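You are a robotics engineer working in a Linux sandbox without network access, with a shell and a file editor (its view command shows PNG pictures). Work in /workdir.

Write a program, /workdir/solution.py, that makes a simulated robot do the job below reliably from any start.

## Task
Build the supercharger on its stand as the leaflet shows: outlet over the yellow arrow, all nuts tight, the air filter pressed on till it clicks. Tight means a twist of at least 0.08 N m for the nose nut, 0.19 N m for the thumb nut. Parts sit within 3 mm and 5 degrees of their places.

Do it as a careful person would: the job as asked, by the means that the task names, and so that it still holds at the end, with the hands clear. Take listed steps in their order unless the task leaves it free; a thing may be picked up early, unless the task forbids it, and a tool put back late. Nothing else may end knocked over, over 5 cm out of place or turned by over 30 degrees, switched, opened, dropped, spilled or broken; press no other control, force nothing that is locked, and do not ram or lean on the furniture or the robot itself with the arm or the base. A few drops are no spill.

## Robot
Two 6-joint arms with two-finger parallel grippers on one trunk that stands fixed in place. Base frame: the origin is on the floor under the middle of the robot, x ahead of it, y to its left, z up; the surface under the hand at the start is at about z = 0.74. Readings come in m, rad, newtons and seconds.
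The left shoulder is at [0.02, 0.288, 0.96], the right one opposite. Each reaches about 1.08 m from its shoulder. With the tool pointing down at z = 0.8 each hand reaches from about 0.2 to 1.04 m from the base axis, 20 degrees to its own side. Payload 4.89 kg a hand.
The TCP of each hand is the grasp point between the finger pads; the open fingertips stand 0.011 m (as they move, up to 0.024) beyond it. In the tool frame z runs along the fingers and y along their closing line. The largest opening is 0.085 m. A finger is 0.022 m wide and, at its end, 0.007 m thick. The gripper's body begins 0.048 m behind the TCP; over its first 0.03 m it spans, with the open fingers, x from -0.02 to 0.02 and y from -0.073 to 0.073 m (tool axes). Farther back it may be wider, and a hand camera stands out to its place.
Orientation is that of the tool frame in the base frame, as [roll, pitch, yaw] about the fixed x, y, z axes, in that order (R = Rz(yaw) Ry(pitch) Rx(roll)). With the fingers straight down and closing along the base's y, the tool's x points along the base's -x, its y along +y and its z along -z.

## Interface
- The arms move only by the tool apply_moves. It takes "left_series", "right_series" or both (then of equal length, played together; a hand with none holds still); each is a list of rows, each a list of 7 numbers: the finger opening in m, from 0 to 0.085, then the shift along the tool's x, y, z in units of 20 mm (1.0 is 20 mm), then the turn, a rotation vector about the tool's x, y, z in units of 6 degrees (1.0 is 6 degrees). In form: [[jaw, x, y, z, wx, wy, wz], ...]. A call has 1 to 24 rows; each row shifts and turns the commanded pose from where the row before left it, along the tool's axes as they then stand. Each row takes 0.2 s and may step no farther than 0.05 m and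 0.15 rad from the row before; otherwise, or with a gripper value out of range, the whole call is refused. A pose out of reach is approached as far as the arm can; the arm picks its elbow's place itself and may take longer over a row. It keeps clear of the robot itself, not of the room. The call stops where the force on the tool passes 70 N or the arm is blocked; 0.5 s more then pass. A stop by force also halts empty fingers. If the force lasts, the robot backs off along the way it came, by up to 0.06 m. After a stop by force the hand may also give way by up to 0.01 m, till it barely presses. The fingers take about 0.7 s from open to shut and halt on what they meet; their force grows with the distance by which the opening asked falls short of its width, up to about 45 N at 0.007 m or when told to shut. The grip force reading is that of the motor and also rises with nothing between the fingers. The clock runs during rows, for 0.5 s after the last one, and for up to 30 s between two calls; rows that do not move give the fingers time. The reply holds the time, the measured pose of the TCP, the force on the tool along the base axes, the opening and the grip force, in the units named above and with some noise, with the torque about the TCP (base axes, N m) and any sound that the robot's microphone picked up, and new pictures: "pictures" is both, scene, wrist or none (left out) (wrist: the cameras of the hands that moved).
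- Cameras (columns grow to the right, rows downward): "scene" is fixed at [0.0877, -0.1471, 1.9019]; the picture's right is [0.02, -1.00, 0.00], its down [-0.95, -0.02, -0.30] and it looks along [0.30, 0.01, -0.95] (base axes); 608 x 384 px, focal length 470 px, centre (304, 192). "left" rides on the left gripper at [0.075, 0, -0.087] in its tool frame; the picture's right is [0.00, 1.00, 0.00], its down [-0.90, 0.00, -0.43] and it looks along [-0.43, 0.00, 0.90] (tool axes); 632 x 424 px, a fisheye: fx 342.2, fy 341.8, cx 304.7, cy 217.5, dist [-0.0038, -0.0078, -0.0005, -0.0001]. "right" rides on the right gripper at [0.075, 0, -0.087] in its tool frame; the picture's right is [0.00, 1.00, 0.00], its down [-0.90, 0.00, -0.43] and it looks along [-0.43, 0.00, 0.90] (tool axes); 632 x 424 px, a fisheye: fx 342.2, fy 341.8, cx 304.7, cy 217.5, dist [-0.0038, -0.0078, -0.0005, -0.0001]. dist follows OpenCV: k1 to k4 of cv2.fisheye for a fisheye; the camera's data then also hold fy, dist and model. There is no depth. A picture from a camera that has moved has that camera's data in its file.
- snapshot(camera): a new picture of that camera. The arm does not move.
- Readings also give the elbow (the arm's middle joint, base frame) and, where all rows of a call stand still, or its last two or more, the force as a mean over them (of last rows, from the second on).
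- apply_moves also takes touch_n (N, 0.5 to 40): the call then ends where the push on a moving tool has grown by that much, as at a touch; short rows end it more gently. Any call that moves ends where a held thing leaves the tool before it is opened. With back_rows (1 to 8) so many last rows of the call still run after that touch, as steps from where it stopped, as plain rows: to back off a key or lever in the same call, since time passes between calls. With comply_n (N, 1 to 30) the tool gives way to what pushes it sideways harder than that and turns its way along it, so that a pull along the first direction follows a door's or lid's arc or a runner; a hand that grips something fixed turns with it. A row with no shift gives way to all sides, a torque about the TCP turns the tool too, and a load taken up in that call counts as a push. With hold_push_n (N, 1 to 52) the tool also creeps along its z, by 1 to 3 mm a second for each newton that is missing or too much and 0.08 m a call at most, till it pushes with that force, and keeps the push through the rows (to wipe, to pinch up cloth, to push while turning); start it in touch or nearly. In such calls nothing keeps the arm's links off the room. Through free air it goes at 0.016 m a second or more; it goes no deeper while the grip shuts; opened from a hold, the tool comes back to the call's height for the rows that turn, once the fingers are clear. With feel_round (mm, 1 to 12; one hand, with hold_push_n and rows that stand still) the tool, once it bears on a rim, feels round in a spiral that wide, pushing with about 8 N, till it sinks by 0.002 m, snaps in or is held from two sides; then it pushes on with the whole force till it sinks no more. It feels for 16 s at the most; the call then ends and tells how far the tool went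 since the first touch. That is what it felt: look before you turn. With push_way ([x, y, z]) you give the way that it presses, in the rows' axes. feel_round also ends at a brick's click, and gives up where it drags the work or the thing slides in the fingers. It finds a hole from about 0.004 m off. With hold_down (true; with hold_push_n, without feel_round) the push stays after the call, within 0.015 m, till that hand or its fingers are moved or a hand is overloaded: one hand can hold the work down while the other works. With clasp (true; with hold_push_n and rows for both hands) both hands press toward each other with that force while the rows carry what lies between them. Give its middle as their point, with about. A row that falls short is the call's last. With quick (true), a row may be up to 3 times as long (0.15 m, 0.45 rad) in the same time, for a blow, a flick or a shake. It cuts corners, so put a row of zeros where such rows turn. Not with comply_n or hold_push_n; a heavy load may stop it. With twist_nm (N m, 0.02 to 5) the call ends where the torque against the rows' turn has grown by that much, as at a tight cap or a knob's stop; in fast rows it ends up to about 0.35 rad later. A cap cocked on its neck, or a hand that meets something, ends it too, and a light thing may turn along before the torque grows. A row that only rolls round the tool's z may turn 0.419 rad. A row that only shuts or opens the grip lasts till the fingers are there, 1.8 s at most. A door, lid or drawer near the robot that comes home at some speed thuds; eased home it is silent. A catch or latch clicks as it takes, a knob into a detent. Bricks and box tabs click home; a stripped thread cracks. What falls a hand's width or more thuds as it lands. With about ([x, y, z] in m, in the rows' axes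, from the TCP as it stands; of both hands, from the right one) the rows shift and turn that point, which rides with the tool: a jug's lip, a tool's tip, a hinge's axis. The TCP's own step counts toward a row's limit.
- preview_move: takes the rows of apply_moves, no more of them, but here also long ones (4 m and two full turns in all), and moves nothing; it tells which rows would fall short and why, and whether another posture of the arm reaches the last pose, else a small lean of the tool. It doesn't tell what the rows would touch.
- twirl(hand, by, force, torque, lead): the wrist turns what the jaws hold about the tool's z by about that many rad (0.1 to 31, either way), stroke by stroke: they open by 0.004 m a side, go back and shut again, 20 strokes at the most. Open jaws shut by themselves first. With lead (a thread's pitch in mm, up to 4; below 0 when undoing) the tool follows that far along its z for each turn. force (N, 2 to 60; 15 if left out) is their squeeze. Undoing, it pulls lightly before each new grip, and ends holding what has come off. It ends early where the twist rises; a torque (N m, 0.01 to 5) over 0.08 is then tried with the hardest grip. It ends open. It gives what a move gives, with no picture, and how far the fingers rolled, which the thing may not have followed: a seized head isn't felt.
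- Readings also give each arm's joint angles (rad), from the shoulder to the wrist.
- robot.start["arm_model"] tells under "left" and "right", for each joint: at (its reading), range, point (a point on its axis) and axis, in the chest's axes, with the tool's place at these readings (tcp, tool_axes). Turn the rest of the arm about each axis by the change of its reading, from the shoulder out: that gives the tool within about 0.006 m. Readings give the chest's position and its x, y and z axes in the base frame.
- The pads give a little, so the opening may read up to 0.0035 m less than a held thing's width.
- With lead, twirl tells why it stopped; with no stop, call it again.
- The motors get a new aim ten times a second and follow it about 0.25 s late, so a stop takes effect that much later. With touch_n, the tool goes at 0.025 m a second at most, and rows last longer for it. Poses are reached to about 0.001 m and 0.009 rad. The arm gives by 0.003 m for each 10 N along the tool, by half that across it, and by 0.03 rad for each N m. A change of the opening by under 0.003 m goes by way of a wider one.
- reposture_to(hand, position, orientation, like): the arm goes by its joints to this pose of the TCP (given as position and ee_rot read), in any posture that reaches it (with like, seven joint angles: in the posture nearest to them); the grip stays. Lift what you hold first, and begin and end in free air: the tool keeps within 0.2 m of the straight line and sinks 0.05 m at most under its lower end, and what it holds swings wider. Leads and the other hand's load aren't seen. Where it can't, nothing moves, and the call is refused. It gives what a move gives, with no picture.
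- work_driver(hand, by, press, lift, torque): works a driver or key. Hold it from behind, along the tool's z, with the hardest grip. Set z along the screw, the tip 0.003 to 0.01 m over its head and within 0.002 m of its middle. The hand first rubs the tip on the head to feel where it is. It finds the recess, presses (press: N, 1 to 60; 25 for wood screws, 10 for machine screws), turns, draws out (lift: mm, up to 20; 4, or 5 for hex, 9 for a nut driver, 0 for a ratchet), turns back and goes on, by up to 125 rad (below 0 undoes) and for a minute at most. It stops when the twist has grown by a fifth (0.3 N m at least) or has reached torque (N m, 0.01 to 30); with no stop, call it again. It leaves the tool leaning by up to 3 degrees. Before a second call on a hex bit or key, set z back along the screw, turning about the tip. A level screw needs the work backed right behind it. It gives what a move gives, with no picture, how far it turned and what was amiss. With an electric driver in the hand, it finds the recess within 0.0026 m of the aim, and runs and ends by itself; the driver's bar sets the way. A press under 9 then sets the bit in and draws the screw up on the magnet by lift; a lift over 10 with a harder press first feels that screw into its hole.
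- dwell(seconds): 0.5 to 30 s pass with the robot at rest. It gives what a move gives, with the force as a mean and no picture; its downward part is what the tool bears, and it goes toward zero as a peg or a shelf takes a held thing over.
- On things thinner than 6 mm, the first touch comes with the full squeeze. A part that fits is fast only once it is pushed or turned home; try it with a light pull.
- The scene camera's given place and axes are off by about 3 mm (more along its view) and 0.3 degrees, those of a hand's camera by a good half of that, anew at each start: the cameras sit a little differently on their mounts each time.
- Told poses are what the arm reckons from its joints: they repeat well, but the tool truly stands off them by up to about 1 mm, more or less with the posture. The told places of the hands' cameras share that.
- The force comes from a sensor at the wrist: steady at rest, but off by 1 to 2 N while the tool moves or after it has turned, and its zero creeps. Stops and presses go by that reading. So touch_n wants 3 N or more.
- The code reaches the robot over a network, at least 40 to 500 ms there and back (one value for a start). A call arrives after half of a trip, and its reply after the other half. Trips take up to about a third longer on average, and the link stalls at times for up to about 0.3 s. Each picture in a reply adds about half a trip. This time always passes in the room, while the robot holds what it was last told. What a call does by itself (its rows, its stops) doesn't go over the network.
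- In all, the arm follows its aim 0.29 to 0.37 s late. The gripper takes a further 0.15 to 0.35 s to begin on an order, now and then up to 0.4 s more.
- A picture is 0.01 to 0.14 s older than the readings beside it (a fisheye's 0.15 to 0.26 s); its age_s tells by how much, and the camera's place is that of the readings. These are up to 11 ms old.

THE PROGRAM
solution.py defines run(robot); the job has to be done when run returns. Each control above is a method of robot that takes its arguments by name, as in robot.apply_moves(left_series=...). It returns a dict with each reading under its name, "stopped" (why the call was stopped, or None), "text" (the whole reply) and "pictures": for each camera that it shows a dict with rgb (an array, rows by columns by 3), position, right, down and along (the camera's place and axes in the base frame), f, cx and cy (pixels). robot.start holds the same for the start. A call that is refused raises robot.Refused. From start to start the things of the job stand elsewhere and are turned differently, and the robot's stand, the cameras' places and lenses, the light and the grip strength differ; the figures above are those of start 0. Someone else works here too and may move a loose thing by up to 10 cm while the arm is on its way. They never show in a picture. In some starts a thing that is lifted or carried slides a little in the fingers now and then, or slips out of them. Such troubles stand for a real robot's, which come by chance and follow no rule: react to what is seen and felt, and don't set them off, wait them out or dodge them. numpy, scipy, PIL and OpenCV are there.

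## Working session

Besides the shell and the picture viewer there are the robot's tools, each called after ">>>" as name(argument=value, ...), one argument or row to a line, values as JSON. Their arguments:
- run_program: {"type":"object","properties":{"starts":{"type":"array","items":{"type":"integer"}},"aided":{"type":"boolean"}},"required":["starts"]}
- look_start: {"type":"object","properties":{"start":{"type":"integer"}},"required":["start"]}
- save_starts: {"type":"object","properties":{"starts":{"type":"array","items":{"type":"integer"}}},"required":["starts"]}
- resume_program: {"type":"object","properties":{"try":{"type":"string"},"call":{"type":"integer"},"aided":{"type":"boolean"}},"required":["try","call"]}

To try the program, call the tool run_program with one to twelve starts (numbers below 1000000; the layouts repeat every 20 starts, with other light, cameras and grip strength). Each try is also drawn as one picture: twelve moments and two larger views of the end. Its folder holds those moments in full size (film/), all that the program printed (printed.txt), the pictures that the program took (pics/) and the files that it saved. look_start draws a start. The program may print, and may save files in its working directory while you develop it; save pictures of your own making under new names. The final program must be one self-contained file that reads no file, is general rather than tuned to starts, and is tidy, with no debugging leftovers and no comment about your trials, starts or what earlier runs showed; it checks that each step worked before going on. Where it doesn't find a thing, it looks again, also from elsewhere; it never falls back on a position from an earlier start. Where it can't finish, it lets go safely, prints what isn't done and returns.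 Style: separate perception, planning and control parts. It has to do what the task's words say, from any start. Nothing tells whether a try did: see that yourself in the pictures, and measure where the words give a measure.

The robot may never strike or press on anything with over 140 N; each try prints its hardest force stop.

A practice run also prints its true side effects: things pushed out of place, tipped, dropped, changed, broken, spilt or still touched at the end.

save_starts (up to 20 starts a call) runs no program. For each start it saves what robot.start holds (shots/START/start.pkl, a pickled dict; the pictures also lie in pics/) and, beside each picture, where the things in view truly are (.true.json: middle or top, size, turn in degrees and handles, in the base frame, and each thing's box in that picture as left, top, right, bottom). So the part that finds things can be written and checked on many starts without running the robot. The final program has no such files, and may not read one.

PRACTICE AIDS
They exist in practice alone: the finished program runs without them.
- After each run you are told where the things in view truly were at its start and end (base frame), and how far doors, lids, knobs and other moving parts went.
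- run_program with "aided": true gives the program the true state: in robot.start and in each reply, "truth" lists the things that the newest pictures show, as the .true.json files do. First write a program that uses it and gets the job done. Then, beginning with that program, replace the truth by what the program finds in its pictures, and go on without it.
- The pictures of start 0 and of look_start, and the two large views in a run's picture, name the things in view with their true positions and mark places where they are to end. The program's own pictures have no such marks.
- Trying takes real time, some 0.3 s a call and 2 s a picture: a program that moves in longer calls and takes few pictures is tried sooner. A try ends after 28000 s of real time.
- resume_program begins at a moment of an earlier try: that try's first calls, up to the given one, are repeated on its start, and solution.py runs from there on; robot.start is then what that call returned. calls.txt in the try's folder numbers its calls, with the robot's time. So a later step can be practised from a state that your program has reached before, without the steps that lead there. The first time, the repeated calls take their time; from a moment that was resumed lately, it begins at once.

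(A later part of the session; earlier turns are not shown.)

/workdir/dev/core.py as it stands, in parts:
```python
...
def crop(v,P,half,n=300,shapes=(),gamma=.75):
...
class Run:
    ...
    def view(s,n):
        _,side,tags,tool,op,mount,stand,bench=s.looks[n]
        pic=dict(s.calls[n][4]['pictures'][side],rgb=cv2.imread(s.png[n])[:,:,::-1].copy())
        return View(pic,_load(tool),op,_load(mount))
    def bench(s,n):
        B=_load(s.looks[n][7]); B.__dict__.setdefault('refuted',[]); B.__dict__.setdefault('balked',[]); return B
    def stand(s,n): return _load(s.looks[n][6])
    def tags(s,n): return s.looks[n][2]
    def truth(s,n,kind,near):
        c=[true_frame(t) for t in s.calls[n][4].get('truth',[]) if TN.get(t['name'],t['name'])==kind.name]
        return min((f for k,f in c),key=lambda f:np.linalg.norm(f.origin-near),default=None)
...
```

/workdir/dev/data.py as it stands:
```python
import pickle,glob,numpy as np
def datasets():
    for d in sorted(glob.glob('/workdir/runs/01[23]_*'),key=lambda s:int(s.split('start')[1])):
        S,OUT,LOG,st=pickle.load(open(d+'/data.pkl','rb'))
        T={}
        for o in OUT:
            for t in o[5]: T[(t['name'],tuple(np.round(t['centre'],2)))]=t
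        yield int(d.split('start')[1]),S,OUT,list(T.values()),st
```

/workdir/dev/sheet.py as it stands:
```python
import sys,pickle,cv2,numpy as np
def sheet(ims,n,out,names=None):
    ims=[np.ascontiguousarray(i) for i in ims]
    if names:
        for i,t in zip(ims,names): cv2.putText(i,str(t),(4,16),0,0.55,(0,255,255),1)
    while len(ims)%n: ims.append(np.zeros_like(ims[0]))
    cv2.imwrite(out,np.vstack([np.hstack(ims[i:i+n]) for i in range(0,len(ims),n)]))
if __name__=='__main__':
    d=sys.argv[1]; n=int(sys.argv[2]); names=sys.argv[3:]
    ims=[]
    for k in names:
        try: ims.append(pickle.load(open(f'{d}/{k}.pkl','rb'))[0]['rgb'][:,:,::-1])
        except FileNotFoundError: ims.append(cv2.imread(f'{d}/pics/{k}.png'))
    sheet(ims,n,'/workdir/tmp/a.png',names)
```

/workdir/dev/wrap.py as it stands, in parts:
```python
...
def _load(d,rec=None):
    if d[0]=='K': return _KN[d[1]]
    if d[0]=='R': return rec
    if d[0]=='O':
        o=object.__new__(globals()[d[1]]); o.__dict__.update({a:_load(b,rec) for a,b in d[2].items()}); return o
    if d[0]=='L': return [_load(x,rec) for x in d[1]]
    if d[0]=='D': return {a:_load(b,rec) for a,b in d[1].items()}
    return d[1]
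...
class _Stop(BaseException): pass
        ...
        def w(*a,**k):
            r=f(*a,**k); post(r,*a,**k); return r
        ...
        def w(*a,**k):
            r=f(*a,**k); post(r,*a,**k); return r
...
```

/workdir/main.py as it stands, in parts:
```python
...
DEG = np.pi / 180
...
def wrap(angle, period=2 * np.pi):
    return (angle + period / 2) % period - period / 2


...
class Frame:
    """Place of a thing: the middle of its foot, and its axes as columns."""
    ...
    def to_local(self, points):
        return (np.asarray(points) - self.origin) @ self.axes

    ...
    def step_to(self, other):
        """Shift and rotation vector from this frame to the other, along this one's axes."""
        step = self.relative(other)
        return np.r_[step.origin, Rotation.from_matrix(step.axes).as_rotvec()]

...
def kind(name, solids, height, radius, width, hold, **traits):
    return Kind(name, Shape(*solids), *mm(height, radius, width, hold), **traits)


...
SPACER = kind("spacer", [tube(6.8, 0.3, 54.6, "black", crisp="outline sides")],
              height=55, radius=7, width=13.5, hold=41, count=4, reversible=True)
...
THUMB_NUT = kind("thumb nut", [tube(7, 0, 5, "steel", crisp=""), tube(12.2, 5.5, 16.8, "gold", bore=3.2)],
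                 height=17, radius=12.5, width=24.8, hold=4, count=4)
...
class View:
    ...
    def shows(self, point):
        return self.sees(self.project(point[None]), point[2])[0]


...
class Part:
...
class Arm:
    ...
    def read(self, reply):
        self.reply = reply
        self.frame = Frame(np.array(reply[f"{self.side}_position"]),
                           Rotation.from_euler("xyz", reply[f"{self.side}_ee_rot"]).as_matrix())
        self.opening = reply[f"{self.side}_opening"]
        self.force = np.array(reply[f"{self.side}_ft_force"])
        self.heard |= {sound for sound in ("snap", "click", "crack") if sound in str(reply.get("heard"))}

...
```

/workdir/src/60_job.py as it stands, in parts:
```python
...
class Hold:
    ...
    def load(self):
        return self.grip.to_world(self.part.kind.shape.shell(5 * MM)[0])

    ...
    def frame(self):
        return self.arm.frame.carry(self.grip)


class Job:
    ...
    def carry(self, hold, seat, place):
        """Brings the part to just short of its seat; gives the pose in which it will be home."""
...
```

>>> run_program(
  starts=[1,4,5,8,13,17,9,19,23,31,35,36],
  aided=true,
)

```text
start 1: the simulator could not run this start; take another

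start 4: the simulator could not run this start; take another

start 5: the simulator could not run this start; take another

start 8: the simulator could not run this start; take another

start 13: the program ran to its end; ended at 1536 s after 803 calls; force stops 0; side effects: none; picture: runs/025_start13/film.png
truly, at the start (base frame, m): rotor middle [0.625, 0.215, 0.822], turned -90.0 degrees; stator middle [0.42, 0.098, 0.765], turned 125.0 degrees; cooling jacket middle [0.43, 0.204, 0.769], turned -86.0 degrees; long spacer middle [0.661, 0.286, 0.767], turned -149.0 degrees; long spacer middle [0.649, -0.046, 0.767], turned 34.0 degrees; long spacer middle [0.688, 0.228, 0.767], turned 1.0 degrees; long spacer middle [0.496, -0.069, 0.767], turned -92.0 degrees; back plate middle [0.481, 0.37, 0.749], turned -40.0 degrees; sealed bearing middle [0.67, 0.186, 0.746], turned 63.0 degrees; seal ring middle [0.334, 0.129, 0.748], turned -17.0 degrees; shaft collar middle [0.318, 0.328, 0.745], turned -93.0 degrees; compressor wheel middle [0.512, -0.131, 0.753], turned 75.0 degrees; volute middle [0.594, -0.296, 0.775], turned 168.0 degrees; outlet coupler middle [0.39, -0.11, 0.763], turned 90.0 degrees; nose nut middle [0.681, -0.008, 0.75], turned -137.0 degrees; thumb nut middle [0.365, -0.291, 0.748], turned 72.0 degrees
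truly, at the end (base frame, m): rotor middle [0.54, 0.05, 0.814], turned -94.0 degrees; long spacer middle [0.611, 0.05, 0.793], turned -172.0 degrees; long spacer middle [0.54, -0.021, 0.793], turned 7.0 degrees; long spacer middle [0.54, 0.121, 0.793], turned -28.0 degrees; long spacer middle [0.469, 0.05, 0.793], turned -85.0 degrees; back plate middle [0.54, 0.05, 0.83], turned -90.0 degrees; sealed bearing middle [0.54, 0.05, 0.833], turned 67.0 degrees; seal ring middle [0.54, 0.051, 0.837], turned -32.0 degrees; shaft collar middle [0.54, 0.05, 0.844], turned -143.0 degrees; compressor wheel middle [0.54, 0.051, 0.862], turned 91.0 degrees; volute middle [0.54, 0.035, 0.864], turned -90.0 degrees; outlet coupler middle [0.494, -0.048, 0.847], turned 179.0 degrees; nose nut middle [0.54, 0.05, 0.885], turned -123.0 degrees; thumb nut middle [0.611, 0.05, 0.873], turned 68.0 degrees; thumb nut middle [0.54, -0.021, 0.873], turned 157.0 degrees; thumb nut middle [0.54, 0.121, 0.873], turned 135.0 degrees
125 spacer: it slipped in the fingers

start 17: the program did not end by itself; ended at 150 s after 94 calls; force stops 0; side effects: none; picture: runs/025_start17/film.png
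truly, at the start (base frame, m): rotor middle [0.775, 0.215, 0.822], turned -90.0 degrees; stator middle [0.875, 0.344, 0.765], turned 103.0 degrees; cooling jacket middle [0.591, 0.22, 0.769], turned -112.0 degrees; long spacer middle [0.641, -0.014, 0.777], turned -66.0 degrees; long spacer middle [0.524, 0.196, 0.767], turned 56.0 degrees; long spacer middle [0.746, 0.014, 0.777], turned 28.0 degrees; long spacer middle [0.67, 0.123, 0.777], turned -59.0 degrees; back plate middle [0.642, 0.414, 0.749], turned -12.0 degrees; sealed bearing middle [0.483, 0.304, 0.746], turned -169.0 degrees; seal ring middle [0.53, 0.117, 0.748], turned -91.0 degrees; shaft collar middle [0.48, 0.188, 0.745], turned 113.0 degrees; compressor wheel middle [0.527, 0.026, 0.753], turned -12.0 degrees; volute middle [0.726, -0.263, 0.775], turned -15.0 degrees; outlet coupler middle [0.54, -0.11, 0.763], turned 90.0 degrees; nose nut middle [0.819, 0.103, 0.75], turned -129.0 degrees; thumb nut middle [0.696, -0.108, 0.748], turned -123.0 degrees
truly, at the end (base frame, m): rotor middle [0.775, 0.215, 0.822], turned -90.0 degrees; stator middle [0.875, 0.344, 0.765], turned 103.0 degrees; cooling jacket middle [0.591, 0.22, 0.769], turned -112.0 degrees; long spacer middle [0.68, 0.279, 0.767], turned -52.0 degrees; long spacer middle [0.524, 0.196, 0.767], turned 56.0 degrees; long spacer middle [0.679, 0.279, 0.822], turned -67.0 degrees; long spacer middle [0.67, 0.123, 0.777], turned -59.0 degrees; back plate middle [0.642, 0.414, 0.749], turned -12.0 degrees; sealed bearing middle [0.483, 0.304, 0.746], turned -169.0 degrees; seal ring middle [0.53, 0.117, 0.748], turned -91.0 degrees; shaft collar middle [0.48, 0.188, 0.745], turned 113.0 degrees; compressor wheel middle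 [0.527, 0.026, 0.753], turned -12.0 degrees; volute middle [0.726, -0.263, 0.775], turned -15.0 degrees; outlet coupler middle [0.54, -0.11, 0.763], turned 90.0 degrees; nose nut middle [0.819, 0.103, 0.75], turned -129.0 degrees; thumb nut middle [0.696, -0.108, 0.748], turned -123.0 degrees

start 9: the program ran to its end; ended at 988 s after 596 calls; force stops 0; side effects: none; picture: runs/025_start9/film.png
truly, at the start (base frame, m): rotor middle [0.625, 0.115, 0.822], turned -90.0 degrees; stator middle [0.541, 0.112, 0.765], turned -70.0 degrees; cooling jacket middle [0.358, 0.149, 0.769], turned -158.0 degrees; long spacer middle [0.638, 0.196, 0.775], turned -60.0 degrees; long spacer middle [0.778, 0.305, 0.767], turned -37.0 degrees; long spacer middle [0.679, 0.002, 0.767], turned 43.0 degrees; long spacer middle [0.658, -0.185, 0.767], turned 23.0 degrees; back plate middle [0.497, 0.37, 0.749], turned -15.0 degrees; sealed bearing middle [0.438, 0.099, 0.746], turned -60.0 degrees; seal ring middle [0.392, -0.022, 0.748], turned -79.0 degrees; shaft collar middle [0.803, 0.142, 0.745], turned 14.0 degrees; compressor wheel middle [0.345, -0.122, 0.753], turned -77.0 degrees; volute middle [0.605, -0.345, 0.775], turned -88.0 degrees; outlet coupler middle [0.39, -0.21, 0.763], turned 90.0 degrees; nose nut middle [0.329, 0.057, 0.75], turned -36.0 degrees; thumb nut middle [0.322, -0.288, 0.748], turned 60.0 degrees
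truly, at the end (base frame, m): cooling jacket middle [0.54, -0.05, 0.792], turned -170.0 degrees; long spacer middle [0.54, 0.021, 0.794], turned -75.0 degrees; long spacer middle [0.611, -0.05, 0.794], turned -57.0 degrees; long spacer middle [0.54, -0.121, 0.794], turned 68.0 degrees; long spacer middle [0.469, -0.05, 0.794], turned 50.0 degrees; back plate middle [0.541, -0.05, 0.83], turned -90.0 degrees; seal ring middle [0.541, -0.05, 0.837], turned -94.0 degrees; compressor wheel middle [0.542, -0.05, 0.862], turned -34.0 degrees; volute middle [0.549, -0.066, 0.905], turned -89.0 degrees; outlet coupler middle [0.39, -0.21, 0.763], turned 90.0 degrees; thumb nut middle [0.322, -0.288, 0.748], turned 60.0 degrees; thumb nut middle [0.412, -0.31, 0.748], turned -138.0 degrees; thumb nut middle [0.316, -0.227, 0.748], turned -43.0 degrees; thumb nut middle [0.425, -0.442, 0.748], turned -26.0 degrees; air filter middle [0.546, -0.186, 0.767], turned 47.0 degrees
469 volute: it fell off
477 volute: it is no longer where it was
500 volute: it is not to be seen
523 volute: it is not to be seen
546 volute: it is not to be seen
569 volute: it is not to be seen
592 volute: it is not to be seen
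594 Stopped: the volute could not be fitted. Not done: volute, thumb nut, thumb nut, thumb nut, thumb nut, outlet coupler, air filter.

start 19: the simulator could not run this start; take another

start 23: the simulator could not run this start; take another

start 31: the simulator could not run this start; take another

start 35: the program ran to its end; ended at 599 s after 276 calls; force stops 0; side effects: none; picture: runs/025_start35/film.png
truly, at the start (base frame, m): rotor middle [0.675, 0.115, 0.822], turned -90.0 degrees; stator middle [0.736, 0.287, 0.765], turned -127.0 degrees; cooling jacket middle [0.5, 0.098, 0.769], turned -79.0 degrees; long spacer middle [0.611, 0.074, 0.746], turned 7.0 degrees; long spacer middle [0.708, -0.043, 0.767], turned -57.0 degrees; long spacer middle [0.558, 0.002, 0.777], turned 92.0 degrees; long spacer middle [0.611, -0.128, 0.777], turned -59.0 degrees; back plate middle [0.54, 0.262, 0.749], turned -48.0 degrees; sealed bearing middle [0.385, 0.214, 0.746], turned 84.0 degrees; seal ring middle [0.367, 0.034, 0.748], turned 109.0 degrees; shaft collar middle [0.437, 0.022, 0.745], turned 102.0 degrees; compressor wheel middle [0.402, -0.066, 0.753], turned 79.0 degrees; volute middle [0.661, -0.392, 0.775], turned -150.0 degrees; outlet coupler middle [0.44, -0.21, 0.763], turned 90.0 degrees; nose nut middle [0.418, -0.375, 0.75], turned 161.0 degrees; thumb nut middle [0.467, -0.291, 0.748], turned 90.0 degrees
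truly, at the end (base frame, m): rotor middle [0.59, -0.05, 0.814], turned -93.0 degrees; stator middle [0.59, -0.05, 0.785], turned -169.0 degrees; cooling jacket middle [0.59, -0.05, 0.792], turned -109.0 degrees; long spacer middle [0.59, 0.021, 0.793], turned -101.0 degrees; long spacer middle [0.661, -0.05, 0.793], turned 79.0 degrees; long spacer middle [0.534, -0.292, 0.746], turned 113.0 degrees; long spacer middle [0.584, -0.277, 0.753], turned -84.0 degrees; back plate middle [0.54, 0.262, 0.749], turned -48.0 degrees; sealed bearing middle [0.385, 0.214, 0.746], turned 84.0 degrees; seal ring middle [0.367, 0.034, 0.748], turned 109.0 degrees; shaft collar middle [0.437, 0.022, 0.745], turned 102.0 degrees; compressor wheel middle [0.402, -0.066, 0.753], turned 79.0 degrees; volute middle [0.661, -0.392, 0.775], turned -150.0 degrees; outlet coupler middle [0.44, -0.21, 0.763], turned 90.0 degrees; nose nut middle [0.418, -0.375, 0.75], turned 161.0 degrees; thumb nut middle [0.467, -0.291, 0.748], turned 90.0 degrees
210 spacer: the fingers did not get hold of it
220 spacer: it is no longer where it was
226 spacer: it is no longer where it was
260 spacer: there is no way to take it to its place
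262 spacer: there is no way to take it to its place
264 spacer: there is no way to take it to its place
266 spacer: there is no way to take it to its place
268 spacer: there is no way to take it to its place
270 spacer: there is no way to take it to its place
272 spacer: there is no way to take it to its place
274 Stopped: the spacer could not be fitted. Not done: spacer, spacer, back plate, bearing, seal ring, shaft collar, compressor wheel, nose nut, volute, thumb nut, thumb nut, thumb nut, thumb nut, outlet coupler, air filter.

start 36: the program ran to its end; ended at 1393 s after 756 calls; force stops 0; side effects: none; picture: runs/025_start36/film.png
truly, at the start (base frame, m): rotor middle [0.575, 0.065, 0.822], turned -90.0 degrees; stator middle [0.652, 0.286, 0.765], turned -137.0 degrees; cooling jacket middle [0.302, 0.035, 0.769], turned -98.0 degrees; long spacer middle [0.513, 0.053, 0.767], turned -137.0 degrees; long spacer middle [0.318, 0.142, 0.767], turned 99.0 degrees; long spacer middle [0.629, 0.219, 0.746], turned 99.0 degrees; long spacer middle [0.646, -0.038, 0.767], turned -114.0 degrees; back plate middle [0.43, 0.352, 0.749], turned 166.0 degrees; sealed bearing middle [0.45, 0.072, 0.746], turned 8.0 degrees; seal ring middle [0.311, -0.079, 0.748], turned 80.0 degrees; shaft collar middle [0.387, 0.142, 0.745], turned -114.0 degrees; compressor wheel middle [0.41, -0.243, 0.753], turned -176.0 degrees; volute middle [0.539, -0.382, 0.775], turned -91.0 degrees; outlet coupler middle [0.34, -0.26, 0.763], turned 90.0 degrees; nose nut middle [0.374, -0.153, 0.75], turned 164.0 degrees; thumb nut middle [0.299, -0.369, 0.748], turned 4.0 degrees
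truly, at the end (base frame, m): rotor middle [0.49, -0.1, 0.814], turned -94.0 degrees; cooling jacket middle [0.49, -0.1, 0.792], turned -100.0 degrees; long spacer middle [0.49, -0.029, 0.793], turned -145.0 degrees; long spacer middle [0.561, -0.1, 0.793], turned 91.0 degrees; long spacer middle [0.49, -0.171, 0.793], turned 81.0 degrees; long spacer middle [0.419, -0.1, 0.793], turned -121.0 degrees; back plate middle [0.49, -0.1, 0.83], turned 90.0 degrees; sealed bearing middle [0.49, -0.1, 0.833], turned -38.0 degrees; seal ring middle [0.49, -0.1, 0.837], turned 95.0 degrees; shaft collar middle [0.49, -0.1, 0.844], turned -142.0 degrees; compressor wheel middle [0.49, -0.1, 0.862], turned 170.0 degrees; volute middle [0.49, -0.116, 0.864], turned -90.0 degrees; outlet coupler middle [0.34, -0.261, 0.763], turned 3.0 degrees; nose nut middle [0.49, -0.1, 0.885], turned 175.0 degrees; thumb nut middle [0.49, -0.029, 0.873], turned 66.0 degrees; thumb nut middle [0.561, -0.1, 0.873], turned 65.0 degrees
251 bearing: it is no longer where it was
257 bearing: it is no longer where it was
355 compressor wheel: it slipped in the fingers
660 thumb nut: it slipped in the fingers
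740 thumb nut: there is no way to take it to its place
742 thumb nut: there is no way to take it to its place
744 thumb nut: there is no way to take it to its place
746 thumb nut: there is no way to take it to its place
748 thumb nut: there is no way to take it to its place
750 thumb nut: there is no way to take it to its place
752 thumb nut: there is no way to take it to its place
754 Stopped: the thumb nut could not be fitted. Not done: thumb nut, outlet coupler, air filter.
```

```bash
cd /workdir; ls -d runs/025*; for d in runs/025*; do echo "$d: $(ls $d | tr '\n' ' ' | cut -c1-150)"; done; free -m | head -2; df -h . | tail -1; python3 dev/tr.py 025 | cut -c1-700
```

```text
runs/025_start1
runs/025_start13
runs/025_start17
runs/025_start19
runs/025_start23
runs/025_start31
runs/025_start35
runs/025_start36
runs/025_start4
runs/025_start5
runs/025_start8
runs/025_start9
runs/025_start1: ck00.pkl ck01.pkl log.pkl pics printed.txt solution.py start.pkl trace.txt 
runs/025_start13: calls.txt ck00.pkl ck01.pkl ck02.pkl ck03.pkl ck04.pkl ck05.pkl ck06.pkl ck07.pkl ck08.pkl ck09.pkl ck10.pkl ck11.pkl ck12.pkl ck13.pkl ck14.pkl ck15.
runs/025_start17: calls.txt ck00.pkl film film.png log.pkl pics printed.txt solution.py start.pkl trace.txt 
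runs/025_start19: pics printed.txt solution.py start.pkl trace.txt 
runs/025_start23: ck00.pkl log.pkl pics printed.txt solution.py start.pkl trace.txt 
runs/025_start31: ck00.pkl log.pkl pics printed.txt solution.py start.pkl trace.txt 
runs/025_start35: calls.txt ck00.pkl ck01.pkl ck02.pkl ck03.pkl ck04.pkl ck05.pkl film film.png log.pkl pics printed.txt solution.py start.pkl trace.txt 
runs/025_start36: calls.txt ck00.pkl ck01.pkl ck02.pkl ck03.pkl ck04.pkl ck05.pkl ck06.pkl ck07.pkl ck08.pkl ck09.pkl ck10.pkl ck11.pkl ck12.pkl ck13.pkl ck14.pkl ck15.
runs/025_start4: pics printed.txt solution.py start.pkl trace.txt 
runs/025_start5: pics printed.txt solution.py start.pkl trace.txt 
runs/025_start8: pics printed.txt solution.py start.pkl trace.txt 
runs/025_start9: calls.txt ck00.pkl ck01.pkl ck02.pkl ck03.pkl ck04.pkl ck05.pkl ck06.pkl ck07.pkl ck08.pkl ck09.pkl ck10.pkl ck11.pkl ck12.pkl ck13.pkl film film.png 
               total        used        free      shared  buff/cache   available
Mem:            3984         285        3783          13          78        3699
/dev/vda        252G  3.1G   79G   4% /
## 025_start1 == done 1 call 91 t170 real 302 ro
  clear sl-0.3/0 se.00+0.4 @61
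  1 rotor lt0>0 87:FR sl-0.6/0 se.83+0.3  @91
## 025_start13 == done 20 call 801 t1530 real 265
  1 rotor lt0>0 57:FR sl-1.3/0 se.86+0.3  @61
  4 spacer lt0>0 125:"spacer: it slipped in the fingers" sl7.2/7 se.00+2.1  @155
  8 back lt0>0 248:grip d[0.2, -0.0, 3.8] s0.55 err[0.6, 0.7, 0.3] t0 253:FR sl-0.9/0 se.68+0.5  @257
  16 thumb rt0>0 sl6.8/6 tw0.28 se.81+0.9 SEAT  71.3 -70.7   0.  @601
  17 thumb rt0>0 sl7.3/6 tw0.30 se.92+1.3 SEAT 142.3   0.3   0.  @675
  18 thumb rt0>0 sl7.0/6 tw0.28 se.93+0.9 SEAT 71.3 71.3  0.  @747
## 025_start17 == done 0 call 35 t50 real 115 rot
  open: sl-0.1/0 se.00+0.4 80:grip d[4.3, 0.3, 12.3] s0.88 err[0.1, -0.4, 9.2] t1 sl-0.3/0 se.88+0.2
## 025_start19 
## 025_start23 == done 0 call 35 t50 real 134 rot
  open: sl0.0/0 se.00+1.2 76:grip d[0.1, -0.2, -1.5] s0.62 err[-0.8, 1.3, 0.9] t2 82:grip d[-0.1, -0.1, 0.2] s0.56 err[-2.4, -1.2, 20.6] t1 89:"spacer: the right hand did not get through"
## 025_start31 == done 0 call 35 t63 real 228 rot
## 025_start35 == done 5 call 260 t539 real 1228 
  clear sl-0.1/0 se.00-0.4 76:grip d[-0.1, 0.1, 0.3] s0.81 err[-5.6, -1.4, -2.5] t1 81:grip d[6.3, -0.8, -0.0] s0.68 err[-7.3, -0.4, -19.6] t31 sl-2.9/0 se.62+2.1 @87
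  1 rotor lt0>0 113:FR sl-0.9/0 se.85-0.7  @117
  5 spacer lt-39>51 210:"spacer: the fingers did not get hold of it" 220:"spacer: it is no longer where it was" 226:"spacer: it is no longer where it was" sl18.5/18 se.88-0.2  @260
  open: 260:"spacer: there is no way to take it to its place" 262:"spacer: there is no way to take it to its place" 264:"spacer: there is no way to take it to its place" 266:"spacer: there is no way to take it to its place" 268:"spacer: there is no way to take it to its place" 270:"spacer: there is no way to take it to its place" 272:"spacer: there is no way to take it to its place" 274:"Stopped: the spacer could not be fitted. Not done: spacer, spacer, back plate, bearing, seal ring, shaft collar, compressor wheel, nose nut, volute, thumb nut, thumb nut, thumb nut, thumb nut, outlet coupler, air filter."
## 025_start36 == done 17 call 740 t1367 real 249
  1 rotor lt0>0 60:FR 62:FR sl-2.6/0 se.80+0.6  @66
  5 spacer lt0>0 159:grip d[-0.8, 0.1, 2.3] s1.00 err[2.2, 0.1, -3.4] t0 sl7.1/6 se.78-0.3  @167
  8 back lt0>0 sl-0.0/0 se.66-0.1  @243
  9 bearin lt0>0 251:"bearing: it is no longer where it was" 257:"bearing: it is no longer where it was" sl7.6/7 se.66-0.6  @284
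  11 shaft lt0>0 sl4.5/4 se.63+0.1  @339
  12 compre rt0>0 355:"compressor wheel: it slipped in the fingers" sl-0.2/0 se.91-0.1  @386
  15 thumb rt0>0 486:grip d[-0.0, -0.0, -0.1] s0.71 err[39.2, -49.6, 1.0] t0 495:FR sl6.1/6 tw0.30 se.88+0.6 SEAT -262.  -268.7 -125.  @566
  17 thumb rt-16>-16 660:"thumb nut: it slipped in the fingers" sl6.2/6 tw0.29 se.89+0.7 SEAT 71.  71.7  0.  @740
  open: 740:"thumb nut: there is no way to take it to its place" 742:"thumb nut: there is no way to take it to its place" 744:"thumb nut: there is no way to take it to its place" 746:"thumb nut: there is no way to take it to its place" 748:"thumb nut: there is no way to take it to its place" 750:"thumb nut: there is no way to take it to its place" 752:"thumb nut: there is no way to take it to its place" 754:"Stopped: the thumb nut could not be fitted. Not done: thumb nut, outlet coupler, air filter."
## 025_start4 
## 025_start5 
## 025_start8 
## 025_start9 == done 13 call 427 t686 real 1580
  1 rotor lt0>0 58:FR sl-1.7/0 se.81+0.0  @62
  5 spacer lt0>0 149:grip d[-0.1, -0.0, 0.3] s0.94 err[2.3, 0.5, -0.8] t0 sl7.1/7 se.79+1.4  @160
  6 spacer rt0>0 176:grip d[0.2, -0.0, -0.7] s1.00 err[2.4, 1.0, 0.2] t1 180:grip d[-0.0, -0.3, 0.0] s1.00 err[2.3, 0.7, 0.9] t1 sl8.8/8 se.97+1.5  @188
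  7 spacer rt0>0 203:grip d[0.2, -0.0, -0.9] s0.94 err[2.5, 1.0, 0.4] t1 207:grip d[-0.0, -0.1, 0.2] s0.91 err[2.6, 1.8, 1.1] t1 sl7.2/7 se.95+2.1  @215
  8 back lt0>0 sl0.4/0 se.60-0.0 se.69-0.1  @244
  9 bearin lt0>0 258:grip d[-0.0, 0.0, -0.0] s0.82 err[2.3, 0.3, 0.0] t0 sl6.7/7 se.76-0.3  @269
  12 compre rt0>0 338:grip d[0.1, 0.0, -0.3] s0.70 err[3.1, 0.2, 0.3] t0 342:grip d[0.2, -0.0, -0.1] s0.68 err[2.3, 0.9, 0.7] t0 sl0.2/0 se.93+0.5  @349
  open: 448:grip d[-13.0, 0.0, -1.3] s0.81 err[2.7, -15.2, 0.5] t15 453:FR 455:FR sl38.6/0 se.33-0.0 se.34+0.3 se.35+0.3 se.33-0.9 se.26+0.2 se.25-0.9 se.25-0.1 se.23-0.5 se.22+0.1 se.25+0.3 se.25+0.6 se.29-0.4 se.27-0.9 se.23-0.3 se.20+0.2 se.20+0.6 se.22-0.2 se.23+0.2 469:"volute: it fell off" 477:"volute: it is no longer where it was" WIDE WIDE WIDE WIDE 500:"volute: it is not to be seen" WIDE WIDE WIDE WIDE 523:"volute: it is not to be seen" WIDE WIDE WIDE WIDE 546:"volute: it is not to be seen" WIDE WIDE WIDE WIDE 569:"volute: it is not to be seen" WIDE WIDE WIDE WIDE 592:"volute: it is not to be seen" 594:"Stopped: the volute could not be fitted. Not done: volute, thumb nut, thumb nut,
```

```bash
cd /workdir && tail -32 runs/025_start17/trace.txt | cut -c1-200; tail -5 runs/025_start17/printed.txt; tail -3 runs/025_start17/calls.txt | cut -c1-200
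```

```text
71 t122 move<go<settle l n1 p[745.6  11.4 814.8] F[0.4 0.8 0.1] T[-130   50    0] o26.0
72 t123 move<go<settle l n1 p[745.6  11.4 814.8] F[0.5 0.8 0.1] T[-140   80    0] o26.0
73 t124 set_jaws<shut_on<pick l n1 p[745.9  11.3 815.8] F[0.8 0.5 0.1] T[-70 110  10] o12.7
74 t124 look<pick<transfer
   seen_grip spacer at [-2.9  0.1 65.1] d [ 0.3  0.  -0.9] rot 0.4 sup 1.00 true-seen [-1.1 -0.6  0.4] tilt 0
75 t126 move<carry<fit l n3 p[745.7  11.4 845.5] F[ 0.3  0.2 -0.8] T[-40  20   0] o12.7
76 t127 move<travel<carry l n3 p[745.6  11.5 960.6] F[ 1.2  0.6 -0.7] T[-110  150  -10] o12.7
77 t130 move<travel<carry l n11 p[676.4 279.1 960.5] F[-0.4 -1.8 -0.7] T[220 -80  70] o12.7
78 t131 move<go<travel l n3 p[677.4 278.7 832.6] F[-1.1 -1.1 13.7] T[ 200 -200   90] o12.7
79 t132 move<go<travel l n1 p[677.4 279.1 826.7] F[-1.8 -2.4 15.4] T[ 140 -250   90] o12.7
80 t132 look<check_grip<carry
   seen_grip spacer at [ 1.4  0.3 77.4] d [ 4.3  0.3 12.3] rot 8.0 sup 0.88 true-seen [ 0.1 -0.4  9.2] tilt 1
81 t134 move<go<settle l n1 p[671.2 279.1 822.5] F[-0.5 -1.5 14.6] T[  60 -320   90] o12.7
82 t135 move<go<settle l n1 p[670.8 279.3 822.5] F[-0.1 -2.1 13.4] T[  40 -360   90] o12.7
83 t136 move<feel<slide_on l n4 p[670.4 279.2 817.5] F[ 0.5 -0.3 18.8] T[  50 -100   10] o12.7
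   slid spacer short -0.3 end 0.0
84 t139 set_jaws<let_go<transfer l n1 p[670.4 279.1 817.9] F[-0.4 -0.3 -0.1] T[ 50 -40  20] o25.2
85 t140 move<let_go<transfer l n2 p[664.9 279.4 838.3] F[-0.2 -0.3 -0.7] T[ 40 -30 -10] o25.2
86 t140 look<height_on_seat<confirm
   seating spacer 0.88 +0.2
87 t140 can_reach<choose<approach
   plan spacer left yaw -15 tilt 16 > yaw 0 tilt 16
88 t144 move<travel<look_at l n2 p[664.8 279.4 929.9] F[ 0.   0.1 -0.5] T[-10   0 -10] o85.2
89 t146 move<go<travel l n5 p[653.   60.7 929.3] F[ 1.5  1.3 -0.3] T[-150  230  -60] o85.2
90 t146 look<look_at<approach
   check rotor True 0.66 moved 2.0 [ 1.4  0.2 -0. ]
   check spacer True 0.88 moved 0.4 [ 0.2 -0.1  0.5]
91 t146 can_reach<choose<approach
   plan spacer left yaw -15 tilt 16 > yaw 0 tilt 16
92 t149 move<travel<pick l n6 p[658.  125.9 929.8] F[-0.6 -0.9  0.1] T[ 100 -100   60] o26.0
93 t150 move<go<travel l n2 p[657.7 125.8 846.8] F[-0.6 -0.9  0.7] T[120 -50  50] o26.0
94 t150 look<pick<transfer
92 149.0 s apply_moves
93 150.1 s apply_moves
94 150.2 s snapshot
```

```bash
cd /workdir && sed -n '/^43[5-9] /,/^462 /p' runs/025_start9/trace.txt | head -48 | cut -c1-210; echo; sed -n '/^65[2-9] /,/^690 /p' runs/025_start36/trace.txt | grep -v "travel<look_at" | head -40 | cut -c1-200
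```

```text
435 t698 move<travel<pick r n1 p[ 605.2 -329.4  929.8] F[ 0.8  0.6 -1.1] T[-90 140  10] o64.0
436 t699 move<go<travel r n2 p[ 605.8 -329.6  845.2] F[ 0.8  1.  -1.2] T[-140  120   10] o64.0
437 t699 look<pick<transfer
   check volute True 0.44 moved 0.6 [ 0.5 15.2  0. ]
438 t702 move<go<settle r n1 p[ 604.8 -329.4  845.5] F[ 0.7  0.4 -1.3] T[-40 130 -10] o64.0
439 t703 move<go<settle r n1 p[ 605.6 -330.4  845.2] F[ 1.1  0.7 -0.4] T[-100  190  -30] o64.0
440 t706 move<feel<pick r n8 p[ 606.  -330.5  807.7] F[-0.4  0.2 -1.1] T[-30 -60  20] o64.0
441 t707 move<go<settle r n1 p[ 606.1 -330.5  808. ] F[ 0.  -0.1 -0.8] T[ 20 -10  20] o64.0
442 t708 move<go<settle r n1 p[ 605.7 -329.5  808.1] F[-0.3 -0.1 -0.8] T[ 30 -50  20] o64.0
443 t709 set_jaws<shut_on<pick r n1 p[ 605.7 -329.5  808.1] F[-0.7 -0.3  0.4] T[200 -40   0] o52.0
444 t709 look<pick<transfer
   seen_grip volute at [-0.6 -0.3 67.4] d [ 0.   0.1 -0.5] rot -0.1 sup 0.74 true-seen [  2.4 -15.    0.5] tilt 0
445 t712 move<carry<fit r n3 p[ 605.2 -329.5  838.1] F[-0.3  0.  -4.1] T[ 20 -80  20] o52.0
446 t714 move<travel<carry r n4 p[ 605.1 -329.9  983.4] F[-0.1  0.3 -4.6] T[-10 -50  30] o52.0
447 t716 move<go<travel r n7 p[538.9 -48.7 982.7] F[ 0.5 -0.2 -3.8] T[70 50 30] o52.0
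448 t716 look<check_grip<carry
   seen_grip volute at [-13.6  -0.2  66.1] d [-13.    0.   -1.3] rot -14.8 sup 0.81 true-seen [  2.7 -15.2   0.5] tilt 15
449 t720 move<go<settle r n2 p[544.6 -50.2 968.2] F[ 0.5 -0.3 -4.2] T[50 50 10] o52.0
450 t721 move<go<settle r n1 p[544.6 -50.3 968.1] F[ 0.  -0.3 -4.2] T[ 50 -10  20] o52.0
451 t723 move<feel<slide_on r n11 p[546.4 -49.8 964.3] F[ 1.2 -0.6 -2.1] T[  20 -140   20] o52.0 stopped=stopped in row 5 (right hand): the force on the tool changed by as much as was asked; the commanded pose 
452 t724 move<feel<slide_on r n9 p[546.4 -49.6 964.1] F[ 2.  -0.2 -3.4] T[-40 -10  50] o52.0 stopped=stopped in row 4 (right hand): the force on the tool changed by as much as was asked; the commanded pose now 
453 t730 feel_round<slide_on<so r n2 p[556.  -49.8 945.1] F[ 0.6 -0.2 -3. ] T[ 20 130  30] o52.0 stopped=stopped in row 2 (right hand): it sank and bears again, or is held from two sides; the commanded pose is 
454 t731 move<feel<slide_on r n9 p[555.8 -49.7 944.4] F[ 0.3  0.5 -3.6] T[-60   0  30] o52.0 stopped=stopped in row 3 (right hand): the force on the tool changed by as much as was asked; the commanded pose now 
455 t734 feel_round<slide_on<so r n2 p[552.  -49.9 935.9] F[ 0.  -0.3 -1.4] T[60 20  0] o52.0 stopped=stopped in row 2 (right hand): it sank and bears again, or is held from two sides; the commanded pose is now
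456 t736 move<feel<slide_on r n7 p[552.  -50.  935.5] F[ 0.5 -0.5 -3.8] T[130 -50 -20] o52.0 stopped=stopped in row 3 (right hand): the force on the tool changed by as much as was asked; the commanded pose now 
   slid volute short 38.6 end 0.0
457 t737 set_jaws<let_go<transfer r n1 p[552.  -49.9 935.9] F[ 0.1 -0.1 -0.3] T[ 20  20 -10] o64.8
458 t738 move<let_go<transfer r n2 p[560.1 -50.6 964.3] F[ 0.   0.8 -0.9] T[-110   30   10] o64.8
459 t738 look<height_on_seat<confirm
   seating volute 0.33 -0.0
460 t741 move<travel<look_at r n6 p[544.6 -71.4 964.6] F[-5.1 -3.2  0.8] T[ 470 -780  -30] o85.3
461 t742 move<go<travel r n1 p[544.9 -71.3 943.8] F[-4.6 -3.5  1.1] T[ 510 -690  -50] o85.3
462 t742 look<look_at<height_on_seat

652 t1188 look<pick<transfer
   check thumb nut True 0.71 moved 1.4 [-168.5 -125.8 -124.5]
653 t1190 move<go<settle r n1 p[ 321.9 -154.8  796.4] F[ 0.4 -1.5  1.2] T[170  40  40] o36.7
654 t1192 move<feel<pick r n6 p[ 322.2 -154.7  768.4] F[ 0.  -1.  -0.1] T[140 -10   0] o36.7
655 t1193 move<go<settle r n1 p[ 322.1 -154.7  768.4] F[ 0.4 -0.6  0. ] T[ 80  40 -10] o36.7
656 t1195 move<go<settle r n1 p[ 322.1 -154.7  768.4] F[ 0.5 -1.4  0.2] T[190  60 -10] o36.7
657 t1197 set_jaws<shut_on<pick r n1 p[ 322.1 -154.7  768.5] F[ 0.6 -1.4  0.4] T[180  70 -10] o24.8
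658 t1197 look<pick<transfer
   seen_grip thumb nut at [ 0.4  0.1 28.5] d [ 0.1  0.  -0.2] rot -0.4 sup 0.83 true-seen [-209.3   24.5 -124. ] tilt 0
659 t1199 move<carry<fit r n3 p[ 321.1 -155.4  798.1] F[-0.2 -1.  -0.5] T[150 -20 -20] o24.8
660 t1200 move<travel<carry r n3 p[ 321.2 -155.5  932.3] F[-0.2 -0.4  0.4] T[ 60 -20 -40] o14.7
   PRINT thumb nut: it slipped in the fingers
661 t1202 set_jaws<let_go<recover r n1 p[ 321.3 -155.4  932.4] F[-0.4 -0.8  0.1] T[120 -40 -20] o36.7
662 t1204 move<let_go<recover r n2 p[ 321.8 -155.2  962.4] F[ 0.2 -0.8 -0.3] T[110  40 -10] o36.7
664 t1207 move<go<travel r n2 p[ 212.5 -188.6  979.4] F[ 0.5 -1.9  0.4] T[260  90  10] o85.1
665 t1207 look<look_at<look_for
666 t1210 move<go<travel r n7 p[ 397.6 -240.6  980. ] F[-1.9  4.2 -3.6] T[-570 -230  -20] o85.1
667 t1210 look<look_at<look_for
668 t1210 can_reach<choose<approach
   plan thumb nut right yaw -45 tilt -16 > yaw 15 tilt -16
670 t1217 move<go<travel r n2 p[ 312.7 -493.1  929.5] F[ 1.5 -5.5  3.9] T[770 210  20] o85.1
671 t1217 look<look_at<approach
   check thumb nut True 0.72 moved 4.4 [-186.1 -450.1 -124.5]
672 t1217 can_reach<choose<approach
   plan thumb nut right yaw -45 tilt -16 > yaw 15 tilt -16
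673 t1220 move<travel<pick r n1 p[ 311.9 -492.2  929.9] F[ 1.4 -5.9  3.6] T[ 680   70 -110] o37.1
674 t1222 move<go<travel r n3 p[ 311.5 -491.8  798.3] F[ 2.2 -5.6  3.7] T[640 180 -40] o37.1
675 t1222 look<pick<transfer
   check thumb nut True 0.68 moved 4.2 [-186.1 -450.3 -124.5]
676 t1224 move<go<settle r n1 p[ 312.7 -487.5  798.4] F[ 2.  -6.1  3.2] T[ 740  180 -100] o37.1
677 t1226 move<feel<pick r n6 p[ 306.9 -481.7  770.1] F[-0.5  0.2  0.2] T[ -30 -100   10] o37.1
678 t1228 set_jaws<shut_on<pick r n1 p[ 306.9 -481.7  770. ] F[-0.2  0.  -0.4] T[-10 -30  10] o24.5
679 t1228 look<pick<transfer
   seen_grip thumb nut at [-3.9  0.  28.9] d [ 0.7  0.  -1.3] rot -0.3 sup 0.85 true-seen [215.4 448.4 -67. ] tilt 0
680 t1230 move<carry<fit r n3 p[ 306.9 -481.7  800.5] F[ 0.  0. -1.] T[ 0 10 10] o24.5
681 t1232 move<travel<carry r n3 p[ 306.5 -481.2  934.2] F[-0.2  0.2 -0.6] T[-30 -30 -10] o24.5
682 t1236 move<go<travel r n11 p[424.3 -99.4 934.2] F[-0.9  4.  -3. ] T[-560    0  140] o24.5
683 t1236 look<check_grip<carry
   seen_grip thumb nut at [-4.  -0.1 29.3] d [-0.2 -0.1  0.5] rot -0.2 sup 0.82 true-seen [-94.   52.2  15.6] tilt 0
684 t1238 move<go<settle r n1 p[ 424.1 -100.7  919.4] F[-1.   3.9 -2.4] T[-540  -50  130] o24.5
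```

```bash
cd /workdir && cat > tmp/d5.py <<'E'
exec(open("dev/core.py").read())
ims=[]
R=Run('025_start36'); B=R.bench(max(R.looks))
for p in B.loose:
    if p.kind is THUMB_NUT: print(p.kind.name,B.stand.to_local(p.middle)*1e3,p.frame.axes[:,2],p.merit); P=p
for n in (665,667):
    v=R.view(n); ims+=[crop(v,P.middle,.05,300),crop(v,P.middle,.025,300,[(P.kind.shape,P.frame)])]
top=np.hstack(ims); ims=[]
R=Run('025_start35'); B=R.bench(max(R.looks))
for p in B.loose:
    if p.kind is SPACER: print(p.kind.name,p.middle*1e3,p.frame.axes[:,2],p.merit)
ns=[n for n in sorted(R.looks) if 195<n<250]; print([(n,R.tags(n)[1:3]) for n in ns])
for n in [n for n in ns if R.view(n).shows(np.array([.56,-.285,.75]))][:4]: ims.append(crop(R.view(n),np.array([.56,-.285,.75]),.07,300))
cv2.imwrite('tmp/a.png',np.vstack([top,np.hstack(ims+[ims[0]*0]*(4-len(ims)))]))
E
rm -f tmp/a.png; python3 tmp/d5.py; sed -n '/^24[5-9] /,/^270 /p' runs/025_start36/trace.txt | grep "check\|PRINT\|plan" | cut -c1-150;  sed -n '/^12[0-9] /,/^140 /p' runs/025_start13/trace.txt | grep -v "travel<look_at" | head -22 | cut -c1-150
```

```text
thumb nut [-106.76  -62.75   12.5 ] [-0.84  0.55  0.  ] 0.7632209491368735
spacer [629.42 -73.32 777.49] [0. 0. 1.] 0.26068929433614924
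spacer [653.38 -33.59 756.99] [-0.9   0.43  0.  ] 0.2518506497439516
[(197, ['height_on_seat', 'confirm']), (201, ['look_at', 'approach']), (205, ['pick', 'transfer']), (216, ['look_at', 'approach']), (220, ['pick', 'transfer']), (226, ['look_at', 'approach']), (231, ['look_at', 'look_for']), (233, ['look_at', 'look_for']), (237, ['look_at', 'approach']), (241, ['pick', 'transfer']), (248, ['pick', 'transfer'])]
   check bearing True 0.30 moved 0.4 [-0.3 -0.1 -0. ]
   check shaft collar True 0.82 moved 0.7 [-1.2  0.4 -0. ]
   plan bearing left yaw -30 tilt 0 > yaw -45 tilt 0
   check bearing False 0.39 moved 0.0 [-68.1  31.5  -0. ]
   PRINT bearing: it is no longer where it was
   plan bearing left yaw 0 tilt 0 > yaw -45 tilt 0
   check bearing False 0.39 moved 0.0 [-68.1  31.5  -0. ]
   check shaft collar True 0.80 moved 0.2 [-0.8  0.3 -0. ]
   PRINT bearing: it is no longer where it was
   plan bearing left yaw 15 tilt 0 > yaw -45 tilt 0
   check bearing True 0.19 moved 0.1 [-0.4 -0.1 -0. ]
   plan bearing left yaw 15 tilt 0 > yaw -45 tilt 0
   check bearing True 0.31 moved 0.6 [ 0.2 -0.4 -0. ]
120 t243 move<feel<pick l n6 p[660.7 285.8 806. ] F[ 0.2 -0.5  0.1] T[80 30 10] o25.9
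121 t244 move<go<settle l n1 p[660.6 285.8 805.9] F[ 0.2 -0.6  0.2] T[100  50  10] o25.9
122 t246 move<go<settle l n1 p[660.6 285.8 805.9] F[-0.1 -0.6  0.2] T[110 -10   0] o25.9
123 t248 set_jaws<shut_on<pick l n1 p[660.6 285.8 805.8] F[ 0.1 -0.5  0.2] T[70 20 20] o12.8
124 t248 look<pick<transfer
   seen_grip spacer at [-0.7  0.1 65.2] d [ 0.1  0.  -0.8] rot 0.5 sup 0.91 true-seen [0.6 0.1 0.2] tilt 0
125 t250 move<carry<fit l n3 p[660.6 285.7 836.5] F[ 0.1 -0.5 -0.3] T[ 80  20 -10] o4.0
   PRINT spacer: it slipped in the fingers
126 t252 set_jaws<let_go<recover l n1 p[660.7 285.7 836.5] F[ 0.3 -0.5 -0.1] T[80 70  0] o25.9
127 t253 move<let_go<recover l n2 p[660.5 285.6 865.8] F[ 0.2 -0.7 -0.3] T[130  20  10] o25.9
129 t257 move<go<travel l n4 p[599.2 382.1 980.1] F[-2.1 -2.8 -3.3] T[ 400 -350  -10] o85.1
130 t257 look<look_at<look_for
131 t260 move<go<travel l n7 p[599.5 189.5 980.3] F[2.4 2.2 3.5] T[-270  400   20] o85.1
132 t260 look<look_at<look_for
133 t260 can_reach<choose<approach
   plan spacer left yaw 0 tilt 0 > yaw -15 tilt 0
135 t268 move<go<travel l n2 p[662.2 351.2 930.2] F[-2.7 -3.8 -4.9] T[ 520 -450  -10] o85.1
136 t268 look<look_at<approach
   check bearing True 0.34 moved 3.3 [-0.1 -1.  -0. ]
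   check spacer True 0.87 moved 3.2 [-0.2 -1.7  0.5]
   check spacer True 0.80 moved 0.9 [-0.4 -0.6  0.5]
137 t268 can_reach<choose<approach
```

View /workdir/tmp/a.png

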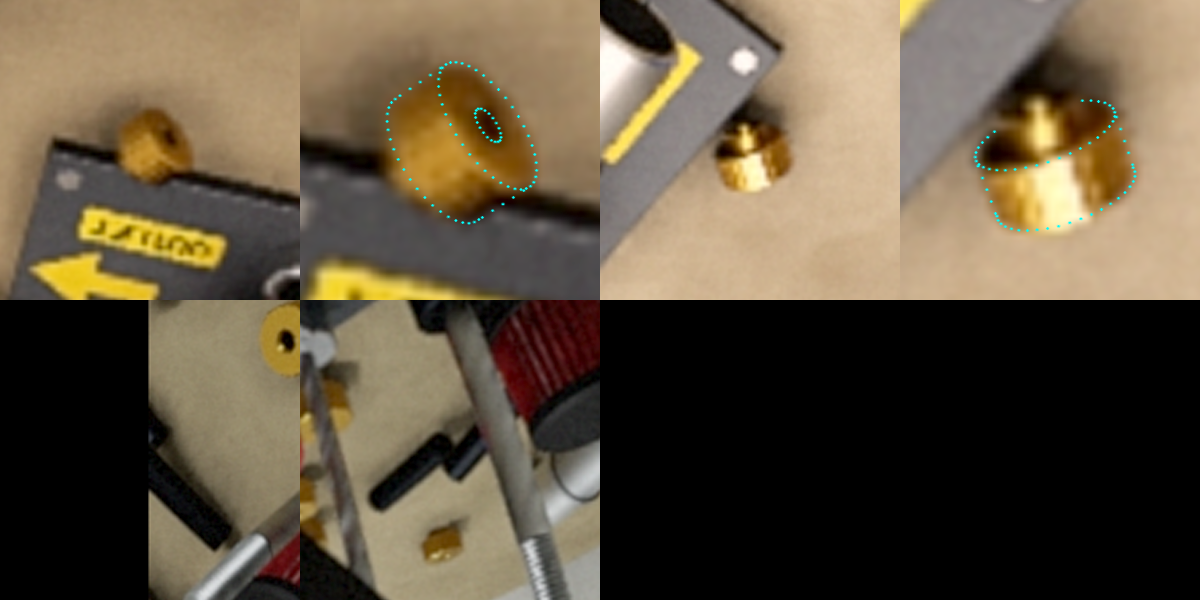

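```bash
cd /workdir && cat > tmp/d6.py <<'E'
exec(open("dev/core.py").read())
for nm in ('025_start9','025_start13','025_start36','025_start35'):
    R=Run(nm); j=_load(pickle.load(open(R.d+'/ck00.pkl','rb'))[1])
    print(nm,*[(s[0],(a.stand.origin-np.round(a.stand.origin,2))*1e3,'%.2f'%(a.stand.yaw/DEG),Frame().step_to(a.mount)*1e3) for s,a in j.arms.items()])
    if nm!='025_start9': continue
    for n in sorted(R.grips):
        k,_,g=R.grips[n]; tool=_load(R.looks[n][3]); w=tool.carry(g); f=R.truth(n,k,w.origin); st=R.stand(n); off=(st.origin-np.round(st.origin,2))*[1,1,0]
        if f is not None and R.tags(n)[1]!='pick': print('  ',n,k.name,R.looks[n][1][0],'yaw %.0f'%(tool.yaw/DEG),'true-seen less stand offset',(Part(k,f).middle+off-Part(k,w).middle)*1e3,'dyaw %.1f'%(wrap(f.yaw-w.yaw,np.pi/2)/DEG) if k.symmetry else '')
E
python3 tmp/d6.py; sed -n '/^35[2-5] /p' runs/025_start36/trace.txt | cut -c1-120
```

```text
025_start9 ('r', array([ 1.28, -0.03,  0.  ]), '-0.07', array([-1.5 ,  0.86,  2.4 ,  5.69,  1.52,  0.61])) ('l', array([ 0.99, -1.21,  0.01]), '0.39', array([-1.46,  0.38,  1.35, -1.81,  1.97,  0.89]))
   53 rotor l yaw -29 true-seen less stand offset [ 0.23 -1.01 -1.37] 
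   81 stator l yaw -45 true-seen less stand offset [ 0.42 -1.06 -0.16] 
   106 cooling jacket l yaw -45 true-seen less stand offset [ 0.16 -0.04  0.13] 
   131 spacer l yaw -29 true-seen less stand offset [-0.97 -0.24  0.16] 
   153 spacer l yaw -30 true-seen less stand offset [-0.97 -0.12  0.56] 
   180 spacer r yaw 30 true-seen less stand offset [-1.04 -0.53 -0.4 ] 
   207 spacer r yaw 30 true-seen less stand offset [-1.82  0.23 -0.55] 
   234 back plate l yaw -44 true-seen less stand offset [-0.43 -0.26 -0.8 ] dyaw 0.2
   262 bearing l yaw -29 true-seen less stand offset [-0.14 -0.48  0.01] 
   288 seal ring l yaw -44 true-seen less stand offset [-0.49 -0.23 -0.48] 
   314 shaft collar l yaw -30 true-seen less stand offset [ 0.01 -0.15 -0.43] 
   342 compressor wheel r yaw 30 true-seen less stand offset [-1.14 -0.45 -0.71] 
   367 nose nut l yaw -29 true-seen less stand offset [ 0.09 -0.71 -1.37] 
   448 volute r yaw 1 true-seen less stand offset [ -1.56  -0.79 -19.46] dyaw 0.6
025_start13 ('r', array([-0.42,  0.82, -0.  ]), '0.26', array([-0.2 , -0.31, -2.2 ,  0.72,  2.04,  0.08])) ('l', array([-0.32, -0.3 , -0.01]), '-0.02', array([ 0.22,  1.74, -0.42,  1.08,  4.82,  0.03]))
025_start36 ('r', array([ 1.07, -1.04, -0.  ]), '0.05', array([ 0.16,  1.01, -0.99, -0.78,  1.31,  0.4 ])) ('l', array([-0.02, -0.49, -0.01]), '0.18', array([-1.83,  0.27, -1.49, -1.47,  5.91,  0.47]))
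025_start35 ('r', array([-0.73,  0.45, -0.  ]), '-0.19', array([-0.86, -0.99, -1.43, -1.37,  1.69,  0.2 ])) ('l', array([ 0.6 , -0.38, -0.01]), '-0.11', array([-0.07, -0.41, -2.58,  1.51,  0.11,  0.13]))
352 t609 move<feel<pick r n8 p[ 411.1 -243.7  759.8] F[-0.2  0.   0.8] T[-10 -60  10] o70.3
353 t611 set_jaws<shut_on<pick r n1 p[ 411.2 -243.7  759.9] F[-0.6  0.1  0.8] T[ -30 -140    0] o58.8
354 t611 look<pick<transfer
355 t613 move<carry<fit r n3 p[ 411.3 -243.8  789.8] F[-0.3  0.5 -0.6] T[-80 -70 -20] o47.9
```

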